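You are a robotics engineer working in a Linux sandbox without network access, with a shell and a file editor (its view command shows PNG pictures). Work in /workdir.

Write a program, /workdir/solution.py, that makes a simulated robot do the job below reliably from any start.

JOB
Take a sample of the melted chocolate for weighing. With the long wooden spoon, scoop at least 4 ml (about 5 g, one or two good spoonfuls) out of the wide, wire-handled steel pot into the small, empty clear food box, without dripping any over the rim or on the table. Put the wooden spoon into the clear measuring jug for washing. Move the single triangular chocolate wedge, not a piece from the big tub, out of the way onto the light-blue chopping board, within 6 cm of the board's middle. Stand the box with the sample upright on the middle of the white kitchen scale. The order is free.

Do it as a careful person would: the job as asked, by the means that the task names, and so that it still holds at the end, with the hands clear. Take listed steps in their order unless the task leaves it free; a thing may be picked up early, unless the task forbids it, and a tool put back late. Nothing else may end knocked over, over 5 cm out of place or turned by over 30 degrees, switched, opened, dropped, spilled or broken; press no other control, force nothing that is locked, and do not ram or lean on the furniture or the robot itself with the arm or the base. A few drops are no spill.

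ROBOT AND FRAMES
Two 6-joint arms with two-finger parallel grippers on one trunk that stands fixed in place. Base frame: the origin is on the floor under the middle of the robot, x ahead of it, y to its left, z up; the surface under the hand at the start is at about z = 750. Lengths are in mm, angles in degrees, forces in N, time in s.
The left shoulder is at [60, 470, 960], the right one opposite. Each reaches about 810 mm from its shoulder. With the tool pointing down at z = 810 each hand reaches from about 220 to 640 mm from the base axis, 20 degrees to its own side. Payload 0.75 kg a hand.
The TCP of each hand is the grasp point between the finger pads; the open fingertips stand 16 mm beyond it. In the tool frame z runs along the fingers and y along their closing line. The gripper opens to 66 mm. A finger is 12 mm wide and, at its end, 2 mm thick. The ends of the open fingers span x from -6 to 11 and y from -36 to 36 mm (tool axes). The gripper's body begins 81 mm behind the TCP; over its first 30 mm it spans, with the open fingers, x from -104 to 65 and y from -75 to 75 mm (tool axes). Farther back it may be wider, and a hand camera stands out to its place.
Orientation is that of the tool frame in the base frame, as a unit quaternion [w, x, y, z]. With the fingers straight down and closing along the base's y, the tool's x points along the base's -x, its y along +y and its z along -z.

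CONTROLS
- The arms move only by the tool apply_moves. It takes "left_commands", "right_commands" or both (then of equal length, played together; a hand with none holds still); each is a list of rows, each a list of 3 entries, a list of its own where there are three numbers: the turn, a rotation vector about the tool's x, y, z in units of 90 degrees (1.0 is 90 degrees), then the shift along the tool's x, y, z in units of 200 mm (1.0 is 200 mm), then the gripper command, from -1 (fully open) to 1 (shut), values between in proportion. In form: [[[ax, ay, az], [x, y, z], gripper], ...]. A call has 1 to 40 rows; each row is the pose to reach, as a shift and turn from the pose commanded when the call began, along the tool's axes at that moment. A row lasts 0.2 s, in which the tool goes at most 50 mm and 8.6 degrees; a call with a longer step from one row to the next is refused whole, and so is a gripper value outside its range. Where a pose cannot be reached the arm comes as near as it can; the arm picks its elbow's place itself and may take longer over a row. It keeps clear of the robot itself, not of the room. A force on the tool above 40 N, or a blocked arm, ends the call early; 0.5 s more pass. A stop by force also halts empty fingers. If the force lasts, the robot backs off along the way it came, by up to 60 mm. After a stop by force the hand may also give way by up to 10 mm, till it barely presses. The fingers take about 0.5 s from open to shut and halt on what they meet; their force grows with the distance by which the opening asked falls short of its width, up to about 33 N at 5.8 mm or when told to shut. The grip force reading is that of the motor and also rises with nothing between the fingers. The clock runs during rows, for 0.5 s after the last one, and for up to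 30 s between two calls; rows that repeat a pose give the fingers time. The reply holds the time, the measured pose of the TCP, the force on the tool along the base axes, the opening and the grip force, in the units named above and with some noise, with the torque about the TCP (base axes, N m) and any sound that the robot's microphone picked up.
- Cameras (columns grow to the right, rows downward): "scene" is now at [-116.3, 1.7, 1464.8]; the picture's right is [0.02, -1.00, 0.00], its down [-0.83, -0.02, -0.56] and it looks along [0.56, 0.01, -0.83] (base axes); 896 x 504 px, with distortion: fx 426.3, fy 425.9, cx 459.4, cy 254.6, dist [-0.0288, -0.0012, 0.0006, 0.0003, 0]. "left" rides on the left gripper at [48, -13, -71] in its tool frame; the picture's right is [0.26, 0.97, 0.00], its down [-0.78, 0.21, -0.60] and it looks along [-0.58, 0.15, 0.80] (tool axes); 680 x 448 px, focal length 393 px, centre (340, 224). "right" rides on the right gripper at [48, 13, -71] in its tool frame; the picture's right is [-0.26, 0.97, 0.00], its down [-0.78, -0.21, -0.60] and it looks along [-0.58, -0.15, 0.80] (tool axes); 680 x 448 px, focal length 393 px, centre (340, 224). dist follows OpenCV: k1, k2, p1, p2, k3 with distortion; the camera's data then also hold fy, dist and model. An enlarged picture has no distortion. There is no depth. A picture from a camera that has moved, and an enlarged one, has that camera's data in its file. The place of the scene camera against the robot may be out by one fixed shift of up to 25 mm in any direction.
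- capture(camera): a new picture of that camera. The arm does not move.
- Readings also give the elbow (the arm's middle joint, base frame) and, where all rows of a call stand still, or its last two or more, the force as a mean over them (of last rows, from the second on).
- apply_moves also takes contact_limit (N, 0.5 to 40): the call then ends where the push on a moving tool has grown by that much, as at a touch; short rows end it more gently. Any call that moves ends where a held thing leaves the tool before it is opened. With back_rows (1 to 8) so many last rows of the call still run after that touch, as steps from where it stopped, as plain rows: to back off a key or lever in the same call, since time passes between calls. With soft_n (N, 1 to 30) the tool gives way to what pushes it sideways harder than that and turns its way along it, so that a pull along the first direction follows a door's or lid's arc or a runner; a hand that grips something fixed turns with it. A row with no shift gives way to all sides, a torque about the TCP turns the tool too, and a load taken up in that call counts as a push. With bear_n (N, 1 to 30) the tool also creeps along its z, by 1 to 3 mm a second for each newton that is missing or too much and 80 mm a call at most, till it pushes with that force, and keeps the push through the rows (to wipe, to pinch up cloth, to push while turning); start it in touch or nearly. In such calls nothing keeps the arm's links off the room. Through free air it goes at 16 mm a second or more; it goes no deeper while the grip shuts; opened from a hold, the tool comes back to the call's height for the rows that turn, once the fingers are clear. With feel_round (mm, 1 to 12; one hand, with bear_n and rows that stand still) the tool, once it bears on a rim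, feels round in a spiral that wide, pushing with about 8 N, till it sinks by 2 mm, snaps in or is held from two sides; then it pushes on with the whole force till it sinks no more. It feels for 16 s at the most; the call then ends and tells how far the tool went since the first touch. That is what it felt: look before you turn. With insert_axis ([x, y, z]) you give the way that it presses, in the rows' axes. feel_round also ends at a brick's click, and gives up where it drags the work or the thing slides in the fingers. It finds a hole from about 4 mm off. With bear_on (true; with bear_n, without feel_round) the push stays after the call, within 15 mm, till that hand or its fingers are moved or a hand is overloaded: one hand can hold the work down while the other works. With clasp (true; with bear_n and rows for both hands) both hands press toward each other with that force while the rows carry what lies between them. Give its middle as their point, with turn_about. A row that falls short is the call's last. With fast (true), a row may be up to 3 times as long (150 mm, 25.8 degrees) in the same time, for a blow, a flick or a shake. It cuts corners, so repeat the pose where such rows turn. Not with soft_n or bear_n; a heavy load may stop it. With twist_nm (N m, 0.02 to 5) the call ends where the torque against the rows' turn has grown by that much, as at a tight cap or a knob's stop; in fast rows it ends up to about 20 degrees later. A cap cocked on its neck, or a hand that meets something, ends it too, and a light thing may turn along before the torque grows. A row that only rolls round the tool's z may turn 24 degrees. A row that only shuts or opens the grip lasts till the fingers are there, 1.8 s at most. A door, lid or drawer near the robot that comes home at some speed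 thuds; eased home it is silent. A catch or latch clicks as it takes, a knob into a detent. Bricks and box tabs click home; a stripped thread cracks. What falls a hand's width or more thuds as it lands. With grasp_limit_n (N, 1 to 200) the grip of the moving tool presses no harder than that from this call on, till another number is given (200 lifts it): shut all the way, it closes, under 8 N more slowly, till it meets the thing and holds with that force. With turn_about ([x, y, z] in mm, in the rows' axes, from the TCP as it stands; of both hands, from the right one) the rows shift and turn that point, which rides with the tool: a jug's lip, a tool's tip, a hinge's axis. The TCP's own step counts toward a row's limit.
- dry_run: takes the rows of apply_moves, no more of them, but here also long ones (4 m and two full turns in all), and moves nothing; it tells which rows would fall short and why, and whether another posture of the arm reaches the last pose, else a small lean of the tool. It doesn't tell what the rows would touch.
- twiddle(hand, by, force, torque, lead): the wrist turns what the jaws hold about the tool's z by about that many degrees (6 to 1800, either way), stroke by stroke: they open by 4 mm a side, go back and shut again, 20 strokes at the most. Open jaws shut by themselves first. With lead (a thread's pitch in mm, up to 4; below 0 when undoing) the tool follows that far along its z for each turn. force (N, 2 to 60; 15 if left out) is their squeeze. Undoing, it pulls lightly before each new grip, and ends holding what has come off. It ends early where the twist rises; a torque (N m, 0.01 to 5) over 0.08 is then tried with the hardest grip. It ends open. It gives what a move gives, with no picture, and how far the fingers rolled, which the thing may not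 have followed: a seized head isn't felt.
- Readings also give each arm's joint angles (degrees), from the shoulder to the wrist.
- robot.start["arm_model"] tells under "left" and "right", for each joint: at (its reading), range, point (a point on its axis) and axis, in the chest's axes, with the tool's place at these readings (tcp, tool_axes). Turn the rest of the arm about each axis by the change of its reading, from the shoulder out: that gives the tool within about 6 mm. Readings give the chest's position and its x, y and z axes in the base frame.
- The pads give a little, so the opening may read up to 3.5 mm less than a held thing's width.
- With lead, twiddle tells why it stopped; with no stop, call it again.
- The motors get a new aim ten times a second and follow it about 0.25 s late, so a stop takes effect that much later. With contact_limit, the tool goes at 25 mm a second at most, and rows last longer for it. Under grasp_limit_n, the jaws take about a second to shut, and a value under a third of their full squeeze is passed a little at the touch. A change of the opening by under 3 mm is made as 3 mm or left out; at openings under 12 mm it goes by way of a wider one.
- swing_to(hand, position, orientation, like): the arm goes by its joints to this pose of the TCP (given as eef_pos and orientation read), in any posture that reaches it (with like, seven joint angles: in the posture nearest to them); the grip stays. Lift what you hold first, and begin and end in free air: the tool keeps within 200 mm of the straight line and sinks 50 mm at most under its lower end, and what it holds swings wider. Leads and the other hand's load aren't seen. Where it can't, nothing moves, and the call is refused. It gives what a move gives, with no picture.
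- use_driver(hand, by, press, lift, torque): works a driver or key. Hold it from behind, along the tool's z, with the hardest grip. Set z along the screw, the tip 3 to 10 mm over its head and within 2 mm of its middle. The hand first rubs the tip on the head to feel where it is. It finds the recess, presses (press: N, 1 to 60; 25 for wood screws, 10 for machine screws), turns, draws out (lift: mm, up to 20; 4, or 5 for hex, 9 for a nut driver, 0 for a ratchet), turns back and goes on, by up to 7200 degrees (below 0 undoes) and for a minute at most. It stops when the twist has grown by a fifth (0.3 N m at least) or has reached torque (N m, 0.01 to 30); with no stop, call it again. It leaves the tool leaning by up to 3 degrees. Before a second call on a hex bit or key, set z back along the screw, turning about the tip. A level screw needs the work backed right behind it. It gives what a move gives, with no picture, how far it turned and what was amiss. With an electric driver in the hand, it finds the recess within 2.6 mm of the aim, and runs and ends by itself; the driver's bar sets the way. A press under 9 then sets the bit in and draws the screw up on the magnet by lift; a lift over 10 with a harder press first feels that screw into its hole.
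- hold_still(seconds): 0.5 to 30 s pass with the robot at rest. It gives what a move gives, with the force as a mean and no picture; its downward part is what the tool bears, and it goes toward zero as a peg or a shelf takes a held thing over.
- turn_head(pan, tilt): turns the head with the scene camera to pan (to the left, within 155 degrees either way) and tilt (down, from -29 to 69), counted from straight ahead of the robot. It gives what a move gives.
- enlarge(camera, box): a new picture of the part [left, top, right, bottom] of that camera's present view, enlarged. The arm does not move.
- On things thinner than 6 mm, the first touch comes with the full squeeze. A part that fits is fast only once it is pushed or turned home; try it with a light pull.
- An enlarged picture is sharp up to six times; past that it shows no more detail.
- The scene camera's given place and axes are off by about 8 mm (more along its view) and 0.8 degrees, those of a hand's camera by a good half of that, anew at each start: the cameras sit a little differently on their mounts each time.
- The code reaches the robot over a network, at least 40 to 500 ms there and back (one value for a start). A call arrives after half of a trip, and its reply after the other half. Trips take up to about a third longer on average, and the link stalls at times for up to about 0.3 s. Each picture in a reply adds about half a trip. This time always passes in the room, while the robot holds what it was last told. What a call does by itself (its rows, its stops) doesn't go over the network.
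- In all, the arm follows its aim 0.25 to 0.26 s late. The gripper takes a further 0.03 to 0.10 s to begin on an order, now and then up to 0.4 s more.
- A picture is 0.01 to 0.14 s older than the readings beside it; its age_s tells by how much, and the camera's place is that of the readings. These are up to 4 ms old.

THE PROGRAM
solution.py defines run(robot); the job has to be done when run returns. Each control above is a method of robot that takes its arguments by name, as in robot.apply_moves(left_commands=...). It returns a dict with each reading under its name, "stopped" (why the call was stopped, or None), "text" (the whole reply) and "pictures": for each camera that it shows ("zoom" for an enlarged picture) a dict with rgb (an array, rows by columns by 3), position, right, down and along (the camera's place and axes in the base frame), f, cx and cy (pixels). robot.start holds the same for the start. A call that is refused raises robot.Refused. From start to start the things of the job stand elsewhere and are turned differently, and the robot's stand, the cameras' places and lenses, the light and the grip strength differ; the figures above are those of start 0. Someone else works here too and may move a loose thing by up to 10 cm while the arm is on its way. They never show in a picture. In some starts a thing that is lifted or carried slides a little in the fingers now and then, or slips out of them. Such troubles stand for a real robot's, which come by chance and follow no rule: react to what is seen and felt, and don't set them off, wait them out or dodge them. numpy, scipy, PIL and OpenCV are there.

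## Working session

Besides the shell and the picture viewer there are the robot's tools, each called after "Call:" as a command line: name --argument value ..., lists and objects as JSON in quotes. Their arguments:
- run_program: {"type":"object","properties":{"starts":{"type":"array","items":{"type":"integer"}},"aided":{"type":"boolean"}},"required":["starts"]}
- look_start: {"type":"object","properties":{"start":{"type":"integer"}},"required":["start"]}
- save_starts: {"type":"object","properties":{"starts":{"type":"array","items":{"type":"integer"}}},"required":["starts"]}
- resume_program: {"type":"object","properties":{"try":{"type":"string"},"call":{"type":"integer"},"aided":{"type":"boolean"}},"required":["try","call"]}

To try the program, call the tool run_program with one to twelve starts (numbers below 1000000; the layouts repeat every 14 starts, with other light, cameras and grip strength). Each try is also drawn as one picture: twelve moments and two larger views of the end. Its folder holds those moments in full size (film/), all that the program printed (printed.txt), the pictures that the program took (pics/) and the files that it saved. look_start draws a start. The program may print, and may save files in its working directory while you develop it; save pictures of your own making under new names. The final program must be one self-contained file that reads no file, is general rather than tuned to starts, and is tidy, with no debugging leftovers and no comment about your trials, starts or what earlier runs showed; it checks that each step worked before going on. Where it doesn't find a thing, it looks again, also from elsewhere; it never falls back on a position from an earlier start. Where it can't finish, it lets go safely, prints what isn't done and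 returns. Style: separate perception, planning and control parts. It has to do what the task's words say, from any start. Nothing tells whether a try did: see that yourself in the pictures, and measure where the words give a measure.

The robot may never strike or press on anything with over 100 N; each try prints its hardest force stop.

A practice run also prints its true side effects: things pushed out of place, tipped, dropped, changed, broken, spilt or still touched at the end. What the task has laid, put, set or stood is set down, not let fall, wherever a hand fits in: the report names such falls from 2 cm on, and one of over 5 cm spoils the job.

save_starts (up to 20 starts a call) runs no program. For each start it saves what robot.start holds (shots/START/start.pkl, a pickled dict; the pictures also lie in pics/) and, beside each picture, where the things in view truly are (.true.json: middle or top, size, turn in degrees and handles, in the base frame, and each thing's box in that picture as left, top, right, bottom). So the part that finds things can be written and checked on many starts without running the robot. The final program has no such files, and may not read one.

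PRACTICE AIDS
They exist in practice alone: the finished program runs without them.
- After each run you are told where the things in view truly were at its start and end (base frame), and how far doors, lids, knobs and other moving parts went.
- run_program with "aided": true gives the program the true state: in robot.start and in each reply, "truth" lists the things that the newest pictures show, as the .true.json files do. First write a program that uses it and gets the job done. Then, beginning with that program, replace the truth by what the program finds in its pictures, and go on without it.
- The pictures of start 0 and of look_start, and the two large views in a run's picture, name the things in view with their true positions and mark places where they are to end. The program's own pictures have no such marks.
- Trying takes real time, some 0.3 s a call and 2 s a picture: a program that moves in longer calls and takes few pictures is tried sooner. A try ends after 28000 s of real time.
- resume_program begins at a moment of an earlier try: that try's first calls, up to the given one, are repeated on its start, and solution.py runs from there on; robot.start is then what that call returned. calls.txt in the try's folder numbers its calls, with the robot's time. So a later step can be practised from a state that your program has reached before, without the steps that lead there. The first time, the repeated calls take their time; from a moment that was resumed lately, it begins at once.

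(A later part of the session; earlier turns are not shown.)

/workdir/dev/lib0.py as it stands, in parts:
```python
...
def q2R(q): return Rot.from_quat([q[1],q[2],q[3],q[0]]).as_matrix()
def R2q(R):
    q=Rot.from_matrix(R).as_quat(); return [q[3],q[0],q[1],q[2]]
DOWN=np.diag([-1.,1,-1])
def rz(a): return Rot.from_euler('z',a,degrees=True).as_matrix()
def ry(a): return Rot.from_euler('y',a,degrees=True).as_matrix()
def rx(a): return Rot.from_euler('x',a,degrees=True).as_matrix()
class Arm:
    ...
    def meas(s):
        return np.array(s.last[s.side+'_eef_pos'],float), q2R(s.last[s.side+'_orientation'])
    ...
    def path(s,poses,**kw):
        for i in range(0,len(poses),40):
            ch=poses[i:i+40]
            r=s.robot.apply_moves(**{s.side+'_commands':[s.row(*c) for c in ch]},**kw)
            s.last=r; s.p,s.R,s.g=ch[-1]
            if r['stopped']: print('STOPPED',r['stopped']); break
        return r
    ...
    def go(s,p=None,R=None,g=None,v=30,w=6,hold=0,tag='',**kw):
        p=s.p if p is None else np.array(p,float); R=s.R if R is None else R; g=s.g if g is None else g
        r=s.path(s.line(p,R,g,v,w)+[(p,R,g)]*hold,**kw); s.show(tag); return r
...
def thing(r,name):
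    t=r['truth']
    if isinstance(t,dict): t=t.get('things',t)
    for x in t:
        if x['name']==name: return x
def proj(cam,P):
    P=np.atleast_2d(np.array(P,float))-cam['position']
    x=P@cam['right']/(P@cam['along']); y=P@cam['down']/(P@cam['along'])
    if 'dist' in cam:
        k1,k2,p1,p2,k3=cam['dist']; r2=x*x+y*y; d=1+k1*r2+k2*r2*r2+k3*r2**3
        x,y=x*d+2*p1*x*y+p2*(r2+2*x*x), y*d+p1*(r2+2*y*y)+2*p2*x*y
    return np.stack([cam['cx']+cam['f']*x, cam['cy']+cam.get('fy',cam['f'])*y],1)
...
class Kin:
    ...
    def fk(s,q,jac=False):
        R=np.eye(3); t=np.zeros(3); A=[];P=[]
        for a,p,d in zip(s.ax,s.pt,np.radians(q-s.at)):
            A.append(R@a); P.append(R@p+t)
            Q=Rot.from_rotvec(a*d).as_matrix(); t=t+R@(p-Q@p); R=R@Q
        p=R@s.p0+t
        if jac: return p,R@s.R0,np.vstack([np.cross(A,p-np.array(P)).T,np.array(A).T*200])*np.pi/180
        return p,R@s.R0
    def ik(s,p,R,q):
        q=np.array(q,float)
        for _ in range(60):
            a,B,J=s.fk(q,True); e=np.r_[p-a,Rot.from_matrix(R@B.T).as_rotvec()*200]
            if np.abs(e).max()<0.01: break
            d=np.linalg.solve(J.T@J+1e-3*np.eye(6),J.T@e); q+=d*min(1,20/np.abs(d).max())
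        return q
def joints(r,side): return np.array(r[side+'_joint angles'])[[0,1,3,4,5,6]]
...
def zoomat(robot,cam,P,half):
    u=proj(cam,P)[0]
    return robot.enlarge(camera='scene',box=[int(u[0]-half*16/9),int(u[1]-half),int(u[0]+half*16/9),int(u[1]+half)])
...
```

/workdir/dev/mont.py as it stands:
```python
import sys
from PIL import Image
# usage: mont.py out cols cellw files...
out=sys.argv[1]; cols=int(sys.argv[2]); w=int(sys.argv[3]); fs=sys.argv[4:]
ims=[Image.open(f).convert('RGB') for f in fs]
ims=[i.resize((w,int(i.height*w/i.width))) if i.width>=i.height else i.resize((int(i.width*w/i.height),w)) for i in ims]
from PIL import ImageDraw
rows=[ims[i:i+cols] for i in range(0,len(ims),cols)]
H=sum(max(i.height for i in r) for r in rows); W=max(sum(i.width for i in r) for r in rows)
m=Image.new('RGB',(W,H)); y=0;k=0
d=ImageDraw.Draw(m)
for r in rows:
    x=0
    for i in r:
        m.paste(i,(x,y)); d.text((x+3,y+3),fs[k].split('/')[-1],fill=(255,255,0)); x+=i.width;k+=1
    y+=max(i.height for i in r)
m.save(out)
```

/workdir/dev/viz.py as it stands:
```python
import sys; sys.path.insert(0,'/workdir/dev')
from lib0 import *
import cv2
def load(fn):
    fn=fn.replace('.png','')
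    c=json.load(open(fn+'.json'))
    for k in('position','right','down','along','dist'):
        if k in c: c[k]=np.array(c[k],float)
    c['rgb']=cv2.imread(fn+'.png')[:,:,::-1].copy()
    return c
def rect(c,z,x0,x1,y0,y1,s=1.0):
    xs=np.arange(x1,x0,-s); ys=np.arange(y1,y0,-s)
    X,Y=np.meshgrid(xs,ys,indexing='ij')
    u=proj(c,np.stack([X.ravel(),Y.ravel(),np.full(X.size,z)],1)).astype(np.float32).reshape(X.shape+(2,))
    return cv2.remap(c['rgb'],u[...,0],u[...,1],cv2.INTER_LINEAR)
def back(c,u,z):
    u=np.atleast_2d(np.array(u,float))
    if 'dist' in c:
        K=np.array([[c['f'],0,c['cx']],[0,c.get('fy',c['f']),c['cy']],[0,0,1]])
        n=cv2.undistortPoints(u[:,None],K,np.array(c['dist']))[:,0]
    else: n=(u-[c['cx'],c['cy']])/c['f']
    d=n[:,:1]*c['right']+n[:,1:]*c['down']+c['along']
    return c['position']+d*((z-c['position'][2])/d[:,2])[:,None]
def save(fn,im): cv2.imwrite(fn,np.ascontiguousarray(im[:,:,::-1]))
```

View /workdir/pics/a.png

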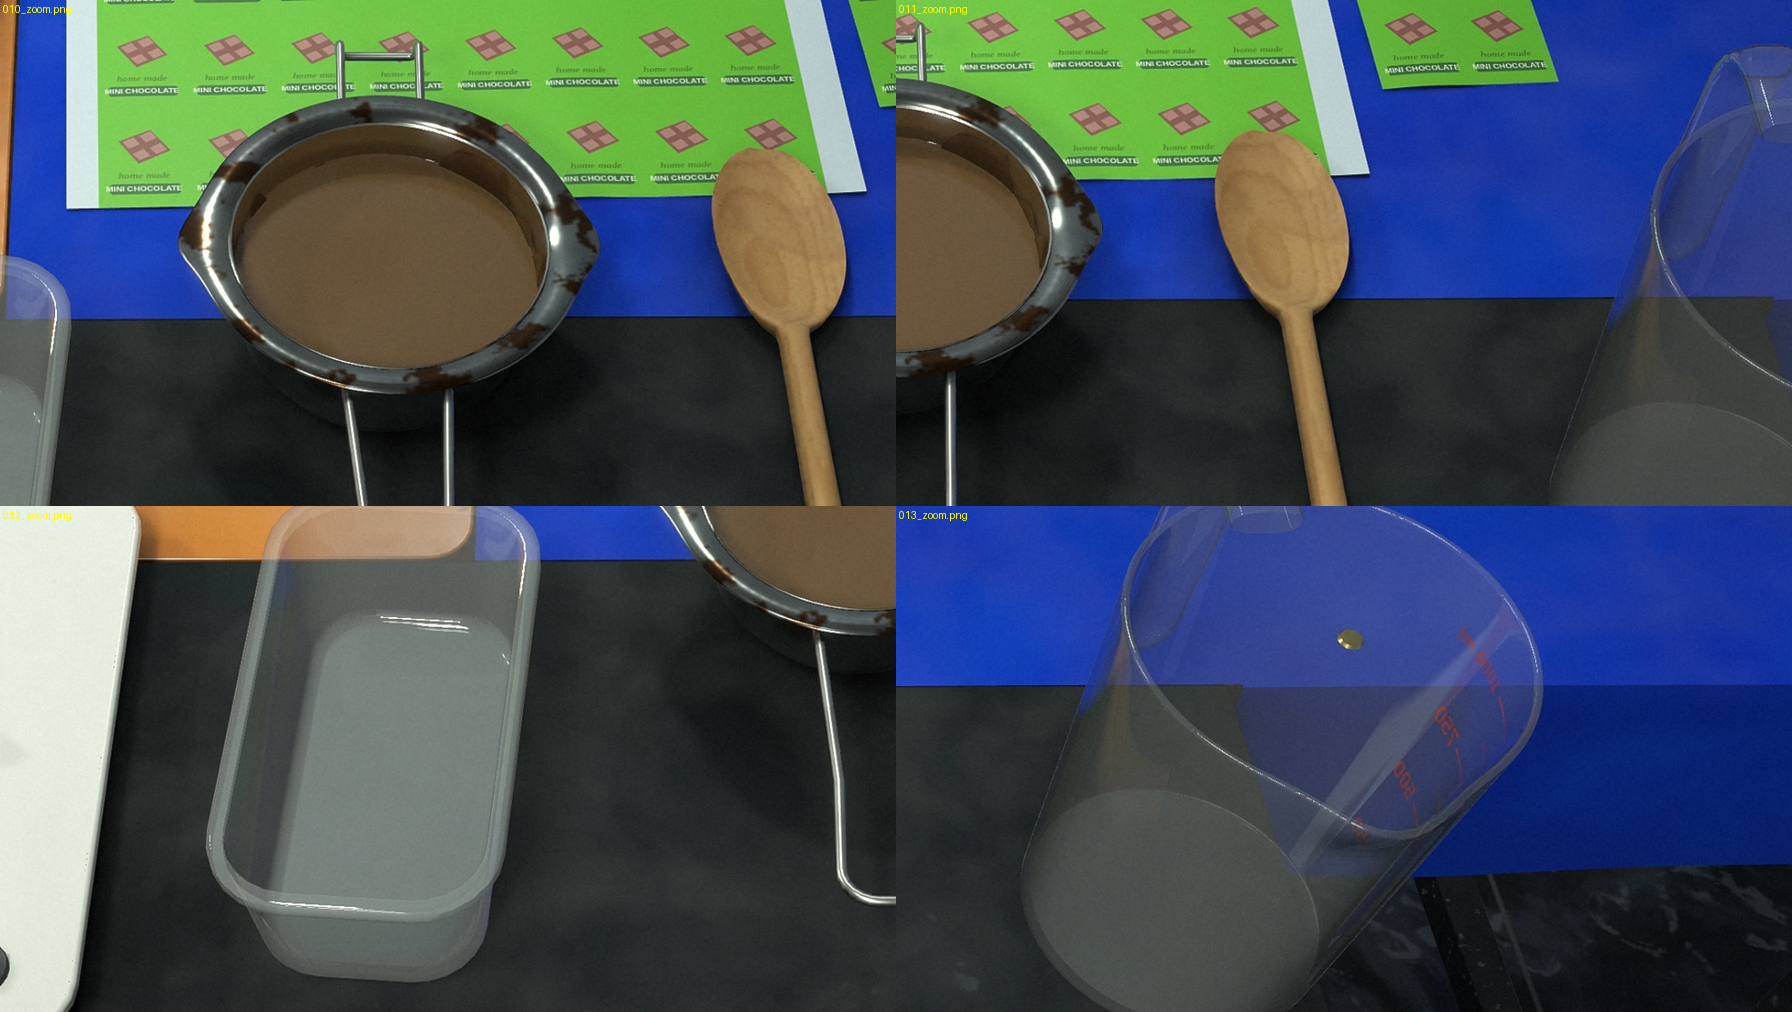

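View /workdir/pics/b.png

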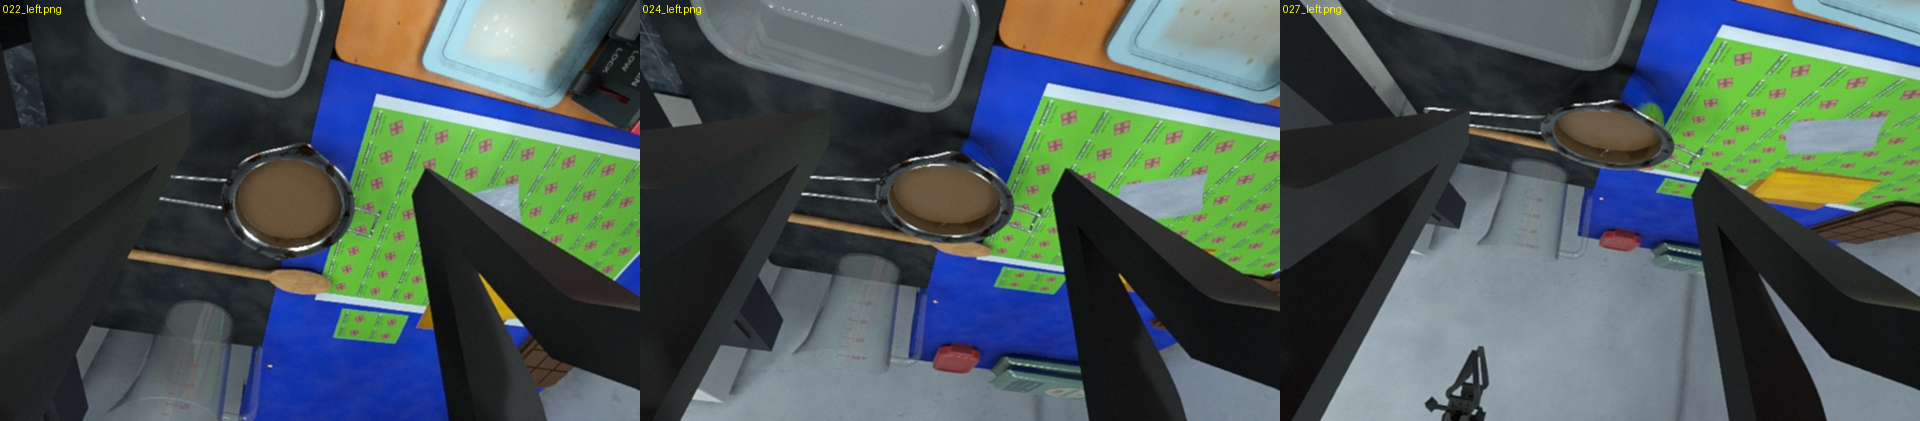

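```bash
cd /workdir; d=runs/006_start0/pics; python3 dev/mont.py pics/a.png 2 896 $d/015_zoom.png $d/014_zoom.png $d/017_zoom.png $d/018_zoom.png
```

```text
(no output)
```

View /workdir/pics/a.png

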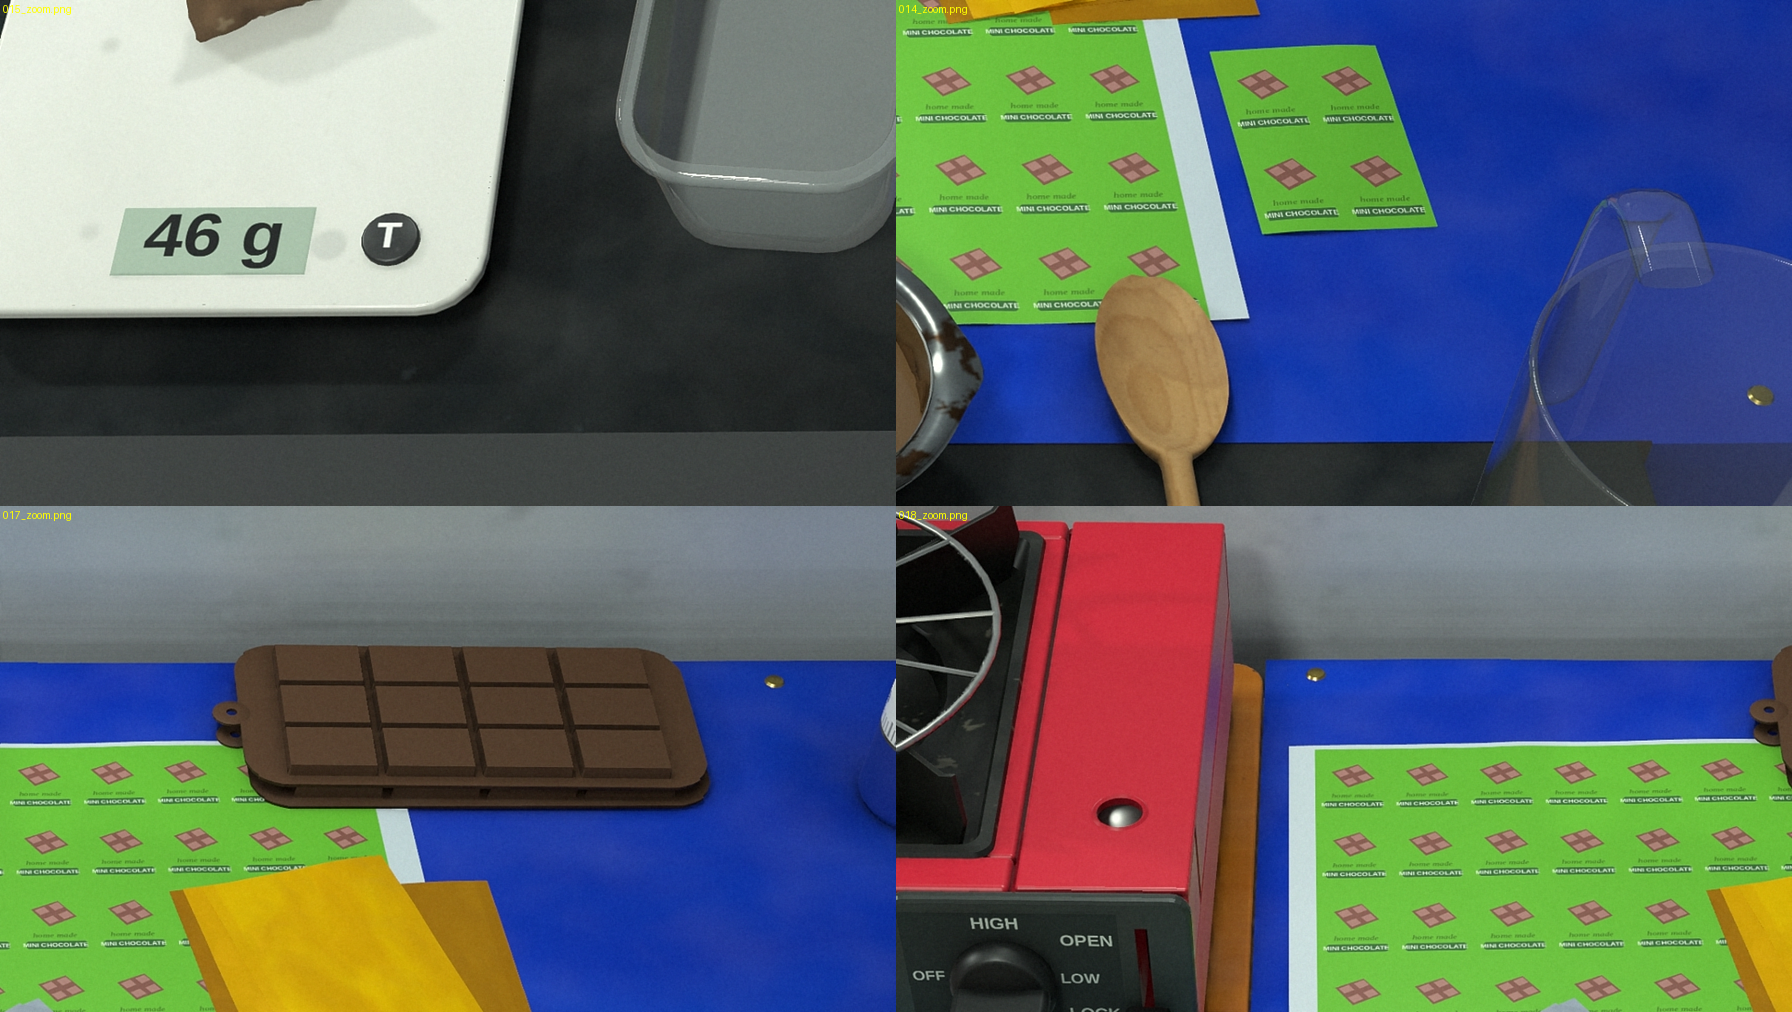

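```bash
cd /workdir; cat > dev/cal0.py <<'EOF'
import sys; sys.path.insert(0,'/workdir/dev')
from viz import *
from scipy.optimize import least_squares
d='runs/006_start0/pics/'
C={k:load(d+k+'_zoom') for k in('010','011','012','013','014','015','018')}
obs=[('010',(67,208),(501,28,750.3)),('010',(866,190),(507,-269,750.6)),('014',(353,318),(507,-269,750.6)),('014',(366,234),(550,-281,750.3)),('014',(541,226),(554,-349,750.3)),('014',(479,45),(654,-343,750.3)),('014',(314,52),(650,-276,750.3)),('015',(391,237),(274,195,771)),('018',(393,240),(899,36,750.3))]
def adj(c,x):
    c=dict(c); R=Rot.from_rotvec(x[3:],degrees=True).as_matrix()
    c['position']=c['position']+x[:3]
    for k in('right','down','along'): c[k]=R@c[k]
    return c
def res(x): return np.concatenate([proj(adj(C[k],x),P)[0]-u for k,u,P in obs])
s=least_squares(res,np.zeros(6)); X=s.x
if __name__=='__main__':
    print(s.x.round(2).tolist(),s.fun)
    c=adj(C['010'],X)
    for z in(810,813,816,819):
        print(z,'outer',back(c,[(179,243),(600,248),(388,96),(388,392),(340,41),(419,42)],z)[:,:2].ravel())
    for z in(800,804,808,812):
        print(z,'inner',back(c,[(229,245),(551,243),(388,124),(388,367)],z)[:,:2].ravel())
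    for z in(785,790,795,800): print(z,'choc',back(c,[(388,156),(238,262),(540,265)],z)[:,:2].ravel())
    c=adj(C['012'],X); print('handle end',back(c,[(890,398)],815))
    c=adj(C['014'],X); print('spoon',back(c,[(243,276),(199,340),(333,392),(283,455),(283,447)],763))
EOF
python3 dev/cal0.py
```

```text
[-2.94, -11.77, -2.52, -0.23, 0.17, -0.67] [ 0.2  0.5  0.2  1.5  0.3  0.5  0.5 -0.2  0.6 -0.7 -1.9 -0.8 -0.1 -0.3 -0.3 -0.5  0.4 -0. ]
810 outer [ 433.8  -13.1  430.6 -154.2  500.4  -86.8  370.9  -80.   527.2  -71.1  526.5  -99.2]
813 outer [ 431.2  -13.1  428.1 -153.6  497.5  -86.5  368.7  -79.7  524.2  -70.8  523.5  -98.8]
816 outer [ 428.7  -13.1  425.6 -152.9  494.7  -86.1  366.4  -79.4  521.2  -70.5  520.6  -98.4]
819 outer [ 426.2  -13.1  423.1 -152.3  491.9  -85.8  364.2  -79.   518.3  -70.3  517.6  -98. ]
800 inner [ 441.2  -30.2  441.3 -139.9  496.4  -87.2  388.6  -81.6]
804 inner [ 437.8  -30.1  437.9 -139.2  492.7  -86.8  385.6  -81.1]
808 inner [ 434.4  -30.   434.6 -138.4  489.   -86.3  382.5  -80.7]
812 inner [ 431.1  -29.8  431.2 -137.6  485.3  -85.9  379.5  -80.3]
785 choc [ 494.8  -88.1  446.1  -33.6  444.1 -138.1]
790 choc [ 490.3  -87.6  442.   -33.4  439.9 -137.2]
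795 choc [ 485.8  -87.   437.8  -33.3  435.8 -136.3]
800 choc [ 481.3  -86.4  433.7  -33.1  431.6 -135.3]
handle end [[267.8 -83.  815. ]]
spoon [[ 517.2 -227.   763. ]
 [ 486.2 -206.7  763. ]
 [ 461.4 -251.7  763. ]
 [ 432.9 -229.6  763. ]
 [ 436.5 -230.2  763. ]]
```

```bash
cd /workdir; cat dev/lib0.py > solution.py; cat >> solution.py <<'EOF'
def run(robot):
    rng=np.random.default_rng(1)
    log=[]
    for side,sg in(('left',1),('right',-1)):
        A=Arm(robot,side); K=Kin(robot,side)
        p=np.array([380,330*sg,1000.])
        r=robot.swing_to(hand=side,position=p.tolist(),orientation=R2q(DOWN)); print(r['text'])
        A.p=p;A.R=DOWN;A.last=r
        q=K.ik(p,DOWN,joints(r,side)); log.append((side,'swing',q.copy(),joints(r,side),A.meas(),p,r[side+'_force']))
        for i in range(45):
            for _ in range(100):
                s=[60,15,4][i%3]
                p=A.p+rng.normal(size=3)*s; R=Rot.from_rotvec(rng.normal(size=3)*s/6,degrees=True).as_matrix()@A.R
                q2=K.ik(p,R,q)
                if 930<p[2]<1080 and 280<p[0]<560 and 150<p[1]*sg<450 and R[2,2]<-0.75 and np.all(q2>K.rng[:,0]+10) and np.all(q2<K.rng[:,1]-10) and q2[2]>35 and q2[4]>30 and np.linalg.norm(K.fk(q2)[0]-p)<.1: break
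            else: continue
            q=q2
            r=A.go(p,R,v=20,w=4); log.append((side,'move',q.copy(),joints(r,side),A.meas(),p,r[side+'_force']))
            if i%5==0:
                for k in range(2):
                    r=robot.hold_still(seconds=1); A.last=r; log.append((side,'hold',q.copy(),joints(r,side),A.meas(),p,r[side+'_force']))
            print('fkerr',K.fk(joints(r,side))[0]-A.meas()[0])
        A.go([300,480*sg,1080],DOWN)
    pickle.dump(log,open('fric.pkl','wb'))
EOF
```

```text
(no output)
```

Call:
run_program --starts '[0,1]'

```text
start 0: the program ran to its end; ended at 189 s after 130 calls; force stops 0; side effects: none; picture: runs/007_start0/film.png
truly, at the start (base frame, mm): wooden spoon middle [370.0, -230.0, 758.0], turned 0.0 degrees; melting pot middle [399.0, -84.0, 784.0], turned -91.0 degrees; food box middle [350.0, 72.0, 780.0], turned 175.0 degrees; measuring jug middle [366.0, -355.0, 822.0], turned 0.0 degrees; chocolate wedge middle [381.0, 243.0, 779.0], turned -90.0 degrees; chopping board top [607.0, 163.0, 758.0], turned -93.0 degrees; kitchen scale pan top [378.0, 250.0, 768.0], turned -90.0 degrees; kitchen scale tare button middle [274.0, 195.0, 769.0], slid to -0.0 (shut 0.0, open 2.0); kitchen scale middle [360.0, 250.0, 759.0], turned -90.0 degrees
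truly, at the end (base frame, mm): wooden spoon middle [370.0, -230.0, 758.0], turned 0.0 degrees; melting pot middle [399.0, -84.0, 784.0], turned -91.0 degrees; food box middle [350.0, 72.0, 780.0], turned 175.0 degrees; measuring jug middle [338.0, -307.0, 822.0], turned 4.0 degrees; chocolate wedge middle [381.0, 243.0, 779.0], turned -90.0 degrees; chopping board top [607.0, 163.0, 758.0], turned -93.0 degrees; kitchen scale pan top [378.0, 250.0, 768.0], turned -90.0 degrees; kitchen scale middle [360.0, 250.0, 759.0], turned -90.0 degrees; kitchen scale tare button middle [274.0, 195.0, 769.0], slid to -0.0 (shut 0.0, open 2.0); filled mould middle [589.0, 475.0, 753.0], turned 2.0 degrees
truly, parts that move: kitchen scale tare button slides from 0 (shut) to 2 (open) mm: -0 at the start, -0 to -0 on the way, -0 at the end; gas knob turns from 0 (shut) to 170 (open) degrees: 0 at the start, 0 to 0 on the way, 0 at the end; cartridge lever slides from 0 (shut) to 34 (open) mm: 34 at the start, 34 to 34 on the way, 34 at the end
[ 315.2 -361.6 1015. ] err [ 2.8 -1.1 -5.6] rot [-0.3  1.7 -0. ] F [13.6, -1.4, 2.5] w 66.0 0.1 q [1.7, -15.4, 0.0, 121.4, 30.7, 77.6, 21.1]
fkerr [ 0.2 -0.1 -0.2]
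 right t 165.3 cmd [ 290.1 -449.3 1062.1] err [ 0.7  1.  -8. ] rot [ 0.5  1.8 -0.2] F [2.5, 0.7, -6.7] w 66.0 0.0 q [-20.3, -19.3, 0.0, 117.4, 30.4, 96.2, -3.6]
fkerr [-0.1  0.1 -0.1]
 right t 166.5 cmd [ 293.9 -427.8 1049.8] err [ 1.6 -3.1 -5.5] rot [0.2 1.5 0.1] F [11.0, -4.7, 3.6] w 66.0 0.1 q [-15.5, -20.7, 0.0, 119.8, 30.3, 90.6, 6.4]
fkerr [ 0.3  0.1 -0. ]
 right t 167.6 cmd [ 289.6 -423.7 1051.6] err [ 2.6 -3.2 -6.1] rot [-0.   1.6 -0.1] F [12.1, -4.5, 2.6] w 66.0 0.2 q [-15.2, -21.6, 0.0, 120.4, 30.9, 90.6, 6.7]
fkerr [ 0.2 -0.2  0.4]
 right t 173.1 cmd [ 342.7 -403.  1057.5] err [-2.1  0.  -3.6] rot [ 0.1  0.4 -0.4] F [-11.8, -0.9, -5.8] w 66.0 0.1 q [-0.3, -7.0, 0.0, 102.4, 20.2, 96.8, 8.5]
fkerr [ 0.1 -0.1 -0.2]
 right t 174.2 cmd [ 323.5 -403.6 1050.2] err [ 2.3  0.3 -8.2] rot [-0.7  1.9  0.2] F [13.4, 0.2, 3.9] w 66.0 0.1 q [-0.4, -8.7, 0.0, 106.7, 20.2, 95.7, 7.8]
fkerr [-0.2 -0.  -0.2]
 right t 175.2 cmd [ 319.8 -403.9 1047.5] err [ 2.   0.3 -8. ] rot [-0.4  1.9 -0.3] F [14.4, 1.8, 3.1] w 66.0 0.1 q [-0.5, -9.3, 0.0, 107.9, 20.2, 95.3, 7.6]
fkerr [-0.3 -0.1 -0.5]
 right t 176.9 cmd [ 332.9 -401.7 1057.5] err [-1.6 -0.3 -2.9] rot [ 0.1  0.5 -0.5] F [-11.9, -3.1, -6.0] w 66.0 0.0 q [8.6, -3.8, 0.0, 97.6, 8.0, 103.9, 7.2]
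fkerr [0.  0.2 0.4]
 right t 178.1 cmd [ 340.8 -425.8 1061. ] err [-1.   2.4 -3. ] rot [0.  0.7 0. ] F [-11.3, -0.6, -5.1] w 66.0 0.0 q [6.4, -2.9, 0.0, 95.7, 4.5, 104.9, 4.5]
fkerr [-0.1  0.2 -0. ]
 right t 182.6 cmd [ 335.9 -420.6 1060.6] err [ 3.  -0.4 -3.1] rot [-0.4  0.5 -0.3] F [5.3, -0.5, 3.4] w 66.0 0.0 q [6.8, -2.8, 0.0, 95.8, 4.7, 105.1, 4.3]
fkerr [-0.2  0.1  0.1]
 right t 184.3 cmd [ 388.6 -345.4 1035.8] err [-3.  -1.2 -3.6] rot [-0.4  1.1 -0.6] F [-13.0, -4.9, -4.9] w 66.0 0.1 q [16.8, 10.4, 0.0, 84.3, 7.1, 104.1, 1.9]
fkerr [ 0.3 -0.1 -0.1]
 right t 185.5 cmd [ 399.5 -337.6 1025.7] err [-2.4 -0.2 -3.4] rot [-0.6  0.6  0.1] F [-13.4, -4.0, -4.0] w 66.0 0.2 q [16.7, 12.8, 0.0, 82.8, 8.7, 102.6, -3.1]
fkerr [ 0.3 -0.3  0.3]
 right t 186.4 cmd [ 405.  -342.8 1021.6] err [-2.2  0.7 -3.6] rot [-0.2  0.8 -0. ] F [-15.4, -3.7, -4.3] w 66.0 0.0 q [16.0, 13.9, 0.0, 82.1, 8.4, 102.6, -3.8]
fkerr [ 0.2 -0.   0.3]
 right t 188.6 cmd [ 300. -480. 1080.] err [ 1.4  1.8 -5.3] rot [0.2 1.6 0. ] F [11.2, 0.6, 4.6] w 66.0 0.1 q [-2.1, -21.1, 0.0, 108.6, 0.1, 94.2, -2.1]

start 1: the program ran to its end; ended at 172 s after 130 calls; force stops 0; side effects: none; picture: runs/007_start1/film.png
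truly, at the start (base frame, mm): wooden spoon middle [420.0, -180.0, 758.0], turned 0.0 degrees; melting pot middle [529.0, -50.0, 784.0], turned 90.0 degrees; food box middle [461.0, 125.0, 780.0], turned -174.0 degrees; measuring jug middle [475.0, -280.0, 822.0], turned 0.0 degrees; chocolate wedge middle [431.0, 293.0, 779.0], turned -90.0 degrees; chopping board top [657.0, 213.0, 758.0], turned -93.0 degrees; kitchen scale pan top [428.0, 300.0, 768.0], turned -90.0 degrees; kitchen scale tare button middle [324.0, 245.0, 769.0], slid to -0.0 (shut 0.0, open 2.0); kitchen scale middle [410.0, 300.0, 759.0], turned -90.0 degrees
truly, at the end (base frame, mm): wooden spoon middle [420.0, -180.0, 758.0], turned 0.0 degrees; melting pot middle [529.0, -50.0, 784.0], turned 90.0 degrees; food box middle [461.0, 125.0, 780.0], turned -174.0 degrees; measuring jug middle [475.0, -280.0, 822.0], turned 0.0 degrees; chocolate wedge middle [431.0, 293.0, 779.0], turned -90.0 degrees; chopping board top [657.0, 213.0, 758.0], turned -93.0 degrees; kitchen scale pan top [428.0, 300.0, 768.0], turned -90.0 degrees; kitchen scale middle [410.0, 300.0, 759.0], turned -90.0 degrees; kitchen scale tare button middle [324.0, 245.0, 769.0], slid to -0.0 (shut 0.0, open 2.0)
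truly, parts that move: kitchen scale tare button slides from 0 (shut) to 2 (open) mm: -0 at the start, -0 to -0 on the way, -0 at the end; gas knob turns from 0 (shut) to 170 (open) degrees: 0 at the start, 0 to 0 on the way, 0 at the end; cartridge lever slides from 0 (shut) to 34 (open) mm: 34 at the start, 34 to 34 on the way, 34 at the end
cmd [ 315.2 -361.6 1015. ] err [ 1.8 -0.4 -5.8] rot [-0.   1.3 -0. ] F [13.4, -2.1, 2.5] w 65.9 0.0 q [1.7, -15.9, 0.0, 121.9, 31.0, 77.2, 20.8]
fkerr [ 0.2 -0.   0.2]
 right t 151.1 cmd [ 290.1 -449.3 1062.1] err [ -0.2   1.6 -10.3] rot [ 0.5  2.1 -0.1] F [0.8, 1.7, -9.7] w 65.9 0.1 q [-20.1, -19.2, 0.0, 117.7, 30.2, 96.0, -3.7]
fkerr [ 0.3 -0.  -0. ]
 right t 152.1 cmd [ 293.9 -427.8 1049.8] err [ 2.7 -3.2 -4. ] rot [0.2 1.3 0.5] F [11.7, -6.1, 6.2] w 65.9 0.1 q [-15.5, -20.6, 0.0, 119.4, 30.3, 90.8, 6.1]
fkerr [ 0.3 -0.   0. ]
 right t 153.0 cmd [ 289.6 -423.7 1051.6] err [ 2.9 -1.7 -4.9] rot [-0.   1.3  0. ] F [13.5, -3.7, 6.1] w 65.9 0.1 q [-14.9, -21.7, 0.0, 120.3, 31.0, 90.6, 6.8]
fkerr [0.3 0.4 0.1]
 right t 158.1 cmd [ 342.7 -403.  1057.5] err [-2.9 -0.9 -4.5] rot [-0.1  0.7 -0.4] F [-14.1, 0.5, -8.7] w 65.9 0.0 q [-0.4, -7.0, 0.0, 102.5, 20.1, 96.9, 8.5]
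fkerr [0.4 0.1 0.1]
 right t 159.2 cmd [ 323.5 -403.6 1050.2] err [ 3.2 -0.1 -7.7] rot [-0.5  1.9  0.4] F [15.5, 0.6, 5.8] w 65.9 0.0 q [-0.6, -8.5, 0.0, 106.4, 20.3, 95.9, 7.6]
fkerr [ 0.1 -0.1 -0.1]
 right t 160.0 cmd [ 319.8 -403.9 1047.5] err [ 2.9 -0.  -7.5] rot [-0.4  1.9 -0.1] F [16.3, 0.6, 4.1] w 65.9 0.1 q [-0.6, -9.2, 0.0, 107.6, 20.3, 95.4, 7.3]
fkerr [ 0.1  0.2 -0. ]
 right t 161.6 cmd [ 332.9 -401.7 1057.5] err [-2.  -0.5 -3.9] rot [ 0.2  0.8 -0.5] F [-14.1, -2.6, -7.9] w 65.9 0.0 q [8.5, -3.8, 0.0, 97.9, 8.1, 103.7, 7.1]
fkerr [ 0.2  0.4 -0.1]
 right t 162.7 cmd [ 340.8 -425.8 1061. ] err [-2.1  1.7 -5.1] rot [-0.   0.6 -0.2] F [-14.6, -0.5, -9.0] w 65.9 0.0 q [6.2, -3.1, 0.0, 96.3, 4.5, 104.4, 4.5]
fkerr [0.3 0.1 0.3]
 right t 166.8 cmd [ 335.9 -420.6 1060.6] err [ 3.1 -0.7 -4.1] rot [-0.3  0.3 -0.4] F [4.8, 0.0, 4.2] w 65.9 0.2 q [6.7, -3.0, 0.0, 96.1, 4.7, 104.6, 4.4]
fkerr [0.2 0.1 0.3]
 right t 168.4 cmd [ 388.6 -345.4 1035.8] err [-3.2 -3.2 -4.1] rot [-0.7  0.8 -0.5] F [-16.2, -5.7, -6.7] w 65.9 0.0 q [16.7, 10.1, 0.0, 84.8, 6.7, 103.8, 1.7]
fkerr [ 0.  -0.2 -0.4]
 right t 169.4 cmd [ 399.5 -337.6 1025.7] err [-3.6 -2.1 -3.2] rot [-0.7  1.1 -0.1] F [-17.6, -5.0, -5.2] w 65.9 0.1 q [16.5, 12.7, 0.0, 83.0, 8.8, 102.9, -3.2]
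fkerr [0.2 0.3 0.2]
 right t 170.3 cmd [ 405.  -342.8 1021.6] err [-4.   0.2 -3.7] rot [-0.3  1.  -0.1] F [-17.2, -4.7, -6.5] w 65.9 0.0 q [16.0, 13.8, 0.0, 82.4, 8.4, 102.7, -3.7]
fkerr [ 0.5  0.2 -0.1]
 right t 172.3 cmd [ 300. -480. 1080.] err [ 3.9  1.  -5.9] rot [-0.1  1.6  0. ] F [12.5, 0.1, 8.1] w 65.9 0.1 q [-2.0, -20.7, 0.0, 108.4, -0.1, 93.9, -2.1]
```

```bash
cd /workdir; python3 - <<'EOF'
import pickle,numpy as np
np.set_printoptions(precision=2,suppress=True,linewidth=200)
for d in('007_start0','007_start1'):
    log=pickle.load(open(f'runs/{d}/fric.pkl','rb'))
    for side in('left','right'):
        L=[l for l in log if l[0]==side]
        rows=[]
        prev=None
        for l in L:
            if l[1]=='move': rows.append((l[2]-prev[3],l[3]-l[2],l[2]))
            prev=l
        dq=np.array([r[0] for r in rows]); e=np.array([r[1] for r in rows])
        print(d,side)
        for j in range(6):
            p=e[dq[:,j]>1.5,j]; n=e[dq[:,j]<-1.5,j]
            print(j,'pos %.2f+-%.2f (%d) neg %.2f+-%.2f (%d)'%(p.mean(),p.std(),len(p),n.mean(),n.std(),len(n)))
        if d[-1]=='0' and side=='right':
            for l in L[:24]: print(l[1],l[2],l[3]-l[2],l[4][0]-l[5])
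EOF
```

```text
007_start0 left
0 pos -0.25+-0.10 (11) neg 0.19+-0.18 (10)
1 pos -0.03+-0.11 (10) neg 1.87+-0.23 (15)
2 pos -0.35+-0.22 (13) neg 0.85+-0.19 (17)
3 pos -0.37+-0.19 (11) neg 0.34+-0.19 (13)
4 pos -0.27+-0.23 (8) neg 0.33+-0.22 (17)
5 pos -0.28+-0.23 (18) neg 0.20+-0.25 (12)
007_start0 right
0 pos -0.21+-0.13 (12) neg 0.24+-0.19 (12)
1 pos -0.01+-0.14 (11) neg 1.70+-0.22 (21)
2 pos -0.12+-0.22 (14) neg 0.72+-0.21 (18)
3 pos -0.35+-0.15 (13) neg 0.22+-0.17 (8)
4 pos -0.33+-0.12 (16) neg 0.23+-0.21 (15)
5 pos -0.18+-0.22 (13) neg 0.30+-0.22 (15)
swing [ 23.64  -0.76 102.5    0.02  78.3   23.6 ] [ 0.36  2.06 -0.1  -0.02  0.1   0.2 ] [  0.1   2.6 -12.1]
move [ 17.34  -9.99 114.81  13.07  76.87  21.66] [ 0.46  1.79 -0.31 -0.57  0.23  0.44] [ 0.69  0.49 -8.  ]
hold [ 17.34  -9.99 114.81  13.07  76.87  21.66] [ 0.36  1.69 -0.11 -0.47  0.23  0.44] [-0.01  0.59 -8.3 ]
hold [ 17.34  -9.99 114.81  13.07  76.87  21.66] [ 0.36  1.59 -0.01 -0.47  0.23  0.44] [-0.21  0.49 -8.3 ]
move [ 19.28  -8.2  113.18  12.44  75.11  27.78] [ 0.02 -0.2   0.82 -0.04 -0.01  0.02] [-4.14 -1.47 -3.62]
move [ 19.3   -8.53 114.24  12.72  73.32  27.71] [ 0.    0.33 -0.04 -0.32  0.28  0.19] [-0.6  -0.81 -1.56]
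move [ 16.09  -8.66 118.08  20.08  71.31  25.14] [ 0.21  0.56 -0.08 -0.38  0.09  0.16] [-0.43 -0.15 -3.  ]
move [ 12.53  -4.79 113.54  21.51  76.03  23.89] [ 0.07  0.09  0.66 -0.21 -0.33  0.01] [-2.43 -0.78 -4.  ]
move [ 12.59  -3.21 111.84  21.1   76.54  24.25] [-0.09  0.11  0.56  0.2  -0.04 -0.35] [-2.6  -0.48 -3.42]
hold [ 12.59  -3.21 111.84  21.1   76.54  24.25] [-0.09  0.21  0.46  0.1  -0.04 -0.35] [-2.   -0.28 -3.02]
hold [ 12.59  -3.21 111.84  21.1   76.54  24.25] [-0.09  0.21  0.36  0.1  -0.04 -0.35] [-1.7  -0.28 -2.82]
move [  7.26  -4.81 121.46  11.58  84.82  10.13] [ 0.04  1.61  0.04  0.32 -0.32 -0.03] [ 0.12  1.49 -6.99]
move [  8.92   0.27 117.53  10.54  86.49   6.92] [-0.32 -0.17  0.87  0.26 -0.29  0.28] [-3.81 -0.68 -2.57]
move [  8.82   0.51 117.02  10.19  86.27   7.09] [ 0.08 -0.01  0.78  0.31 -0.07  0.01] [-4.66  0.64 -2.62]
move [ 12.06  -4.42 116.68   9.24  89.48  28.37] [-0.06  1.92  0.62 -0.04 -0.38 -0.27] [ -1.94  -0.61 -10.57]
move [ 12.59  -2.84 114.84  11.01  90.72  30.27] [ 0.01  0.34  0.76 -0.31 -0.42 -0.27] [-2.55 -1.36 -4.73]
hold [ 12.59  -2.84 114.84  11.01  90.72  30.27] [ 0.11  0.34  0.66 -0.11 -0.32 -0.17] [-2.35 -0.36 -4.23]
hold [ 12.59  -2.84 114.84  11.01  90.72  30.27] [ 0.11  0.34  0.56 -0.11 -0.32 -0.17] [-2.05 -0.26 -4.03]
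move [ 12.62  -2.13 113.73  11.63  92.71  30.51] [ 0.08 -0.07  0.87 -0.23 -0.51 -0.31] [-2.69 -1.11 -3.74]
move [ 27.33   7.46 100.2    4.69  86.01  45.9 ] [-0.23 -0.16  1.    0.31 -0.11 -0.2 ] [-4.07 -1.81 -3.01]
move [26.21 11.11 94.94  5.52 88.92 50.28] [ 0.29  0.19  0.66 -0.32 -0.32 -0.28] [-2.53 -0.08 -4.21]
move [25.64 10.58 96.59  6.44 86.35 49.91] [ 0.36  0.82 -0.39 -0.44  0.15  0.29] [ 0.34  0.9  -3.92]
move [ 35.13  -9.05 100.8   -6.2  100.99  63.36] [-0.43  1.65  0.4   0.5  -0.49 -0.56] [ 2.4   1.43 -9.81]
hold [ 35.13  -9.05 100.8   -6.2  100.99  63.36] [-0.33  1.55  0.4   0.4  -0.39 -0.56] [ 1.9   1.33 -9.41]
007_start1 left
0 pos -0.29+-0.14 (12) neg 0.26+-0.09 (10)
1 pos -0.08+-0.14 (10) neg 1.91+-0.30 (16)
2 pos -0.31+-0.18 (13) neg 0.95+-0.23 (16)
3 pos -0.41+-0.11 (11) neg 0.24+-0.25 (13)
4 pos -0.44+-0.18 (8) neg 0.29+-0.26 (16)
5 pos -0.15+-0.31 (18) neg 0.30+-0.25 (13)
007_start1 right
0 pos -0.24+-0.08 (11) neg 0.26+-0.15 (12)
1 pos 0.00+-0.13 (12) neg 1.68+-0.22 (21)
2 pos -0.30+-0.19 (14) neg 0.93+-0.15 (17)
3 pos -0.36+-0.15 (13) neg 0.18+-0.16 (8)
4 pos -0.40+-0.12 (16) neg 0.30+-0.20 (13)
5 pos -0.22+-0.25 (12) neg 0.29+-0.18 (16)
```

```bash
cd /workdir; cat > dev/lib1.py <<'EOF'
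LAG_UP=np.array([-0.25,-0.05,-0.28,-0.37,-0.35,-0.22]); LAG_DN=np.array([0.25,1.75,0.85,0.28,0.28,0.27])
class Arm2:
    def __init__(s,robot,side,model=None):
        s.robot=robot; s.side=side; s.K=Kin(robot if model is None else model,side); s.read(robot.start)
        s.cp,s.cR=s.p.copy(),s.R.copy(); s.g=-1.; s.lag=np.zeros(6); s.bias=np.zeros(6)
    def read(s,r):
        s.last=r; s.q=joints(r,s.side); s.p=np.array(r[s.side+'_eef_pos'],float); s.R=q2R(r[s.side+'_orientation']); s.q=s.K.ik(s.p,s.R,s.q)
    def swing(s,p,R):
        q=s.K.ik(np.array(p,float),R,s.q)
        r=s.robot.swing_to(hand=s.side,position=list(map(float,p)),orientation=R2q(R),like=np.insert(q,2,0).tolist()); s.read(r)
        s.cp,s.cR=np.array(p,float),R; s.lag=s.q-q; s.bias[:]=0; return r
    def follow(s,poses,g=None,tag='',**kw):
        if g is not None: s.g=g
        for i in range(0,len(poses),40):
            q=s.q.copy(); rows=[]; lag=s.q-s.K.ik(s.cp,s.cR,s.q); pl=np.zeros(6); pp,pR=s.cp,s.cR; moved=np.zeros(6)
            for p,R in poses[i:i+40]:
                qd=s.K.ik(p,R,q); d=qd-q
                tgt=np.where(d>0,LAG_UP,LAG_DN)+s.bias
                lag=lag+np.clip(np.abs(d)/0.15,0,1)*(tgt-lag)
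                moved=np.where(np.abs(d)>0.15,1,moved)
                q=qd; cp,cR=s.K.fk(qd-lag)
                rows.append([(Rot.from_matrix(s.cR.T@cR).as_rotvec(degrees=True)/90).tolist(),(s.cR.T@(cp-s.cp)/200).tolist(),float(s.g)])
            r=s.robot.apply_moves(**{s.side+'_commands':rows},**kw); s.read(r)
            if r['stopped'] or 'short' in r['text']:
                print('STOP',r['stopped'],[l for l in r['text'].split('\n') if 'short' in l]); s.cp,s.cR=s.p.copy(),s.R.copy(); break
            s.cp,s.cR=cp,cR; s.bias+=0.5*moved*(s.q-qd)
        p,R=poses[-1]
        print(tag,s.side,'t',r['time_s'],'des',p,'err',s.p-p,'rot',Rot.from_matrix(s.R@R.T).as_rotvec(degrees=True),'F',r[s.side+'_force'],'w',r[s.side+'_gripper_width'],r[s.side+'_finger_force'],'q',s.q,'bias',s.bias, [l for l in r['text'].split('\n') if 'sound' in l or 'heard' in l])
        return r
    def line(s,p,R,v=30,w=5,p0=None,R0=None):
        p0=s.p if p0 is None else p0; R0=s.R if R0 is None else R0
        rv=Rot.from_matrix(R0.T@R).as_rotvec(degrees=True)
        n=int(max(1,np.ceil(np.linalg.norm(p-p0)/v),np.ceil(np.linalg.norm(rv)/w)))
        return [(p0+(p-p0)*k/n, R0@Rot.from_rotvec(rv*k/n,degrees=True).as_matrix()) for k in range(1,n+1)]
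    def go(s,p=None,R=None,v=30,w=5,**kw):
        p=s.p if p is None else np.array(p,float); R=s.R if R is None else R
        return s.follow(s.line(p,R,v,w),**kw)
    def grip(s,g,n=4,**kw):
        s.g=g; r=s.robot.apply_moves(**{s.side+'_commands':[[[0,0,0],[0,0,0],g]]*n},**kw); s.read(r)
        print('grip',r[s.side+'_gripper_width'],r[s.side+'_finger_force'],r[s.side+'_force'],s.p); return r
def spoon_truth(r):
    t=thing(r,'wooden spoon')
    if t is None: return None
    c=np.array(t['centre']); h=np.array(t['handles'][0]); return c,h,t
def SR(az,pitch,roll=0): return rz(az)@ry(pitch)@rx(roll)
class Held:
    def __init__(s,A,tip,R): s.A=A; s.t=A.R.T@(tip-A.p); s.Q=A.R.T@R
    def tool(s,tip,R): T=R@s.Q.T; return np.array(tip,float)-T@s.t,T
    def now(s): return s.A.p+s.A.R@s.t, s.A.R@s.Q
    def path(s,way,v=10,w=3,**kw):
        p0,R0=s.now(); out=[]
        for p,R in way:
            p=np.array(p,float); out+=[s.tool(*x) for x in s.A.line(p,R,v,w,p0,R0)]; p0,R0=p,R
        return s.A.follow(out,**kw)
EOF
cat dev/lib0.py dev/lib1.py > solution.py; cat >> solution.py <<'EOF'
def run(robot):
    L=Arm2(robot,'left'); A=Arm2(robot,'right')
    L.swing([300,480,1080],DOWN)
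    robot.turn_head(pan=0,tilt=55)
    c,h,t=spoon_truth(robot.start); ax=rz(t['yaw'])@[1,0,0]
    g=c-ax*60; R=rz(t['yaw'])@ry(-25)@DOWN
    A.swing([g[0],g[1],980],R)
    A.go([g[0],g[1],790],R,v=20,g=0.0)
    r=A.go([g[0],g[1],755],R,v=2,contact_limit=5,tag='touch'); print(r['text'])
    A.go(A.p+[0,0,1.5],R,tag='up')
    A.grip(1)
    r=robot.capture(camera='scene'); print(spoon_truth(r))
    c,h,t=spoon_truth(r)
    H=Held(A,c+ax*149.5+[0,0,4],SR(t['yaw'],0)); print('held',H.t,H.Q.tolist())
    def look(tag,P=None,half=50):
        r=robot.capture(camera='scene'); c,h,t=spoon_truth(r); p,R=H.now()
        print(tag,'truth',c,h,t['yaw'],t['tilt'],t['foot_top_z'],'pred',p-R@[149.5,0,4],'yaw',np.degrees(np.arctan2(R[1,0],R[0,0])).round(1),'pitch',np.degrees(-np.arcsin(R[2,0])).round(1))
        zoomat(robot,r['pictures']['scene'],p if P is None else P,half)
    A.go(A.p+[0,0,150],v=15,tag='lift')
    pot=np.array([436,-83,0.]); az=35; u=rz(az)@[1,0,0]
    H.path([(pot+u*42+[0,0,900],SR(az,0))],v=20)
    H.path([(pot+u*42+[0,0,825],SR(az,28))],v=20)
    look('above')
    pickle.dump(dict(t=H.t,Q=H.Q,cp=A.cp,cR=A.cR,start={k:robot.start[k] for k in('arm_model','chest position')}),open('state.pkl','wb'))
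    H.path([(pot+u*42+[0,0,790],SR(az,28))],v=6); look('in1')
    H.path([(pot+u*42+[0,0,765],SR(az,28))],v=4); look('in2')
    H.path([(pot+u*44+[0,0,783],SR(az,17)),(pot+u*44+[0,0,798],SR(az,9)),(pot+u*44+[0,0,825],SR(az,0))],v=5,w=3); look('out')
    robot.hold_still(seconds=2); look('out2')
    robot.hold_still(seconds=5); look('out3')
EOF
```

```text
(no output)
```

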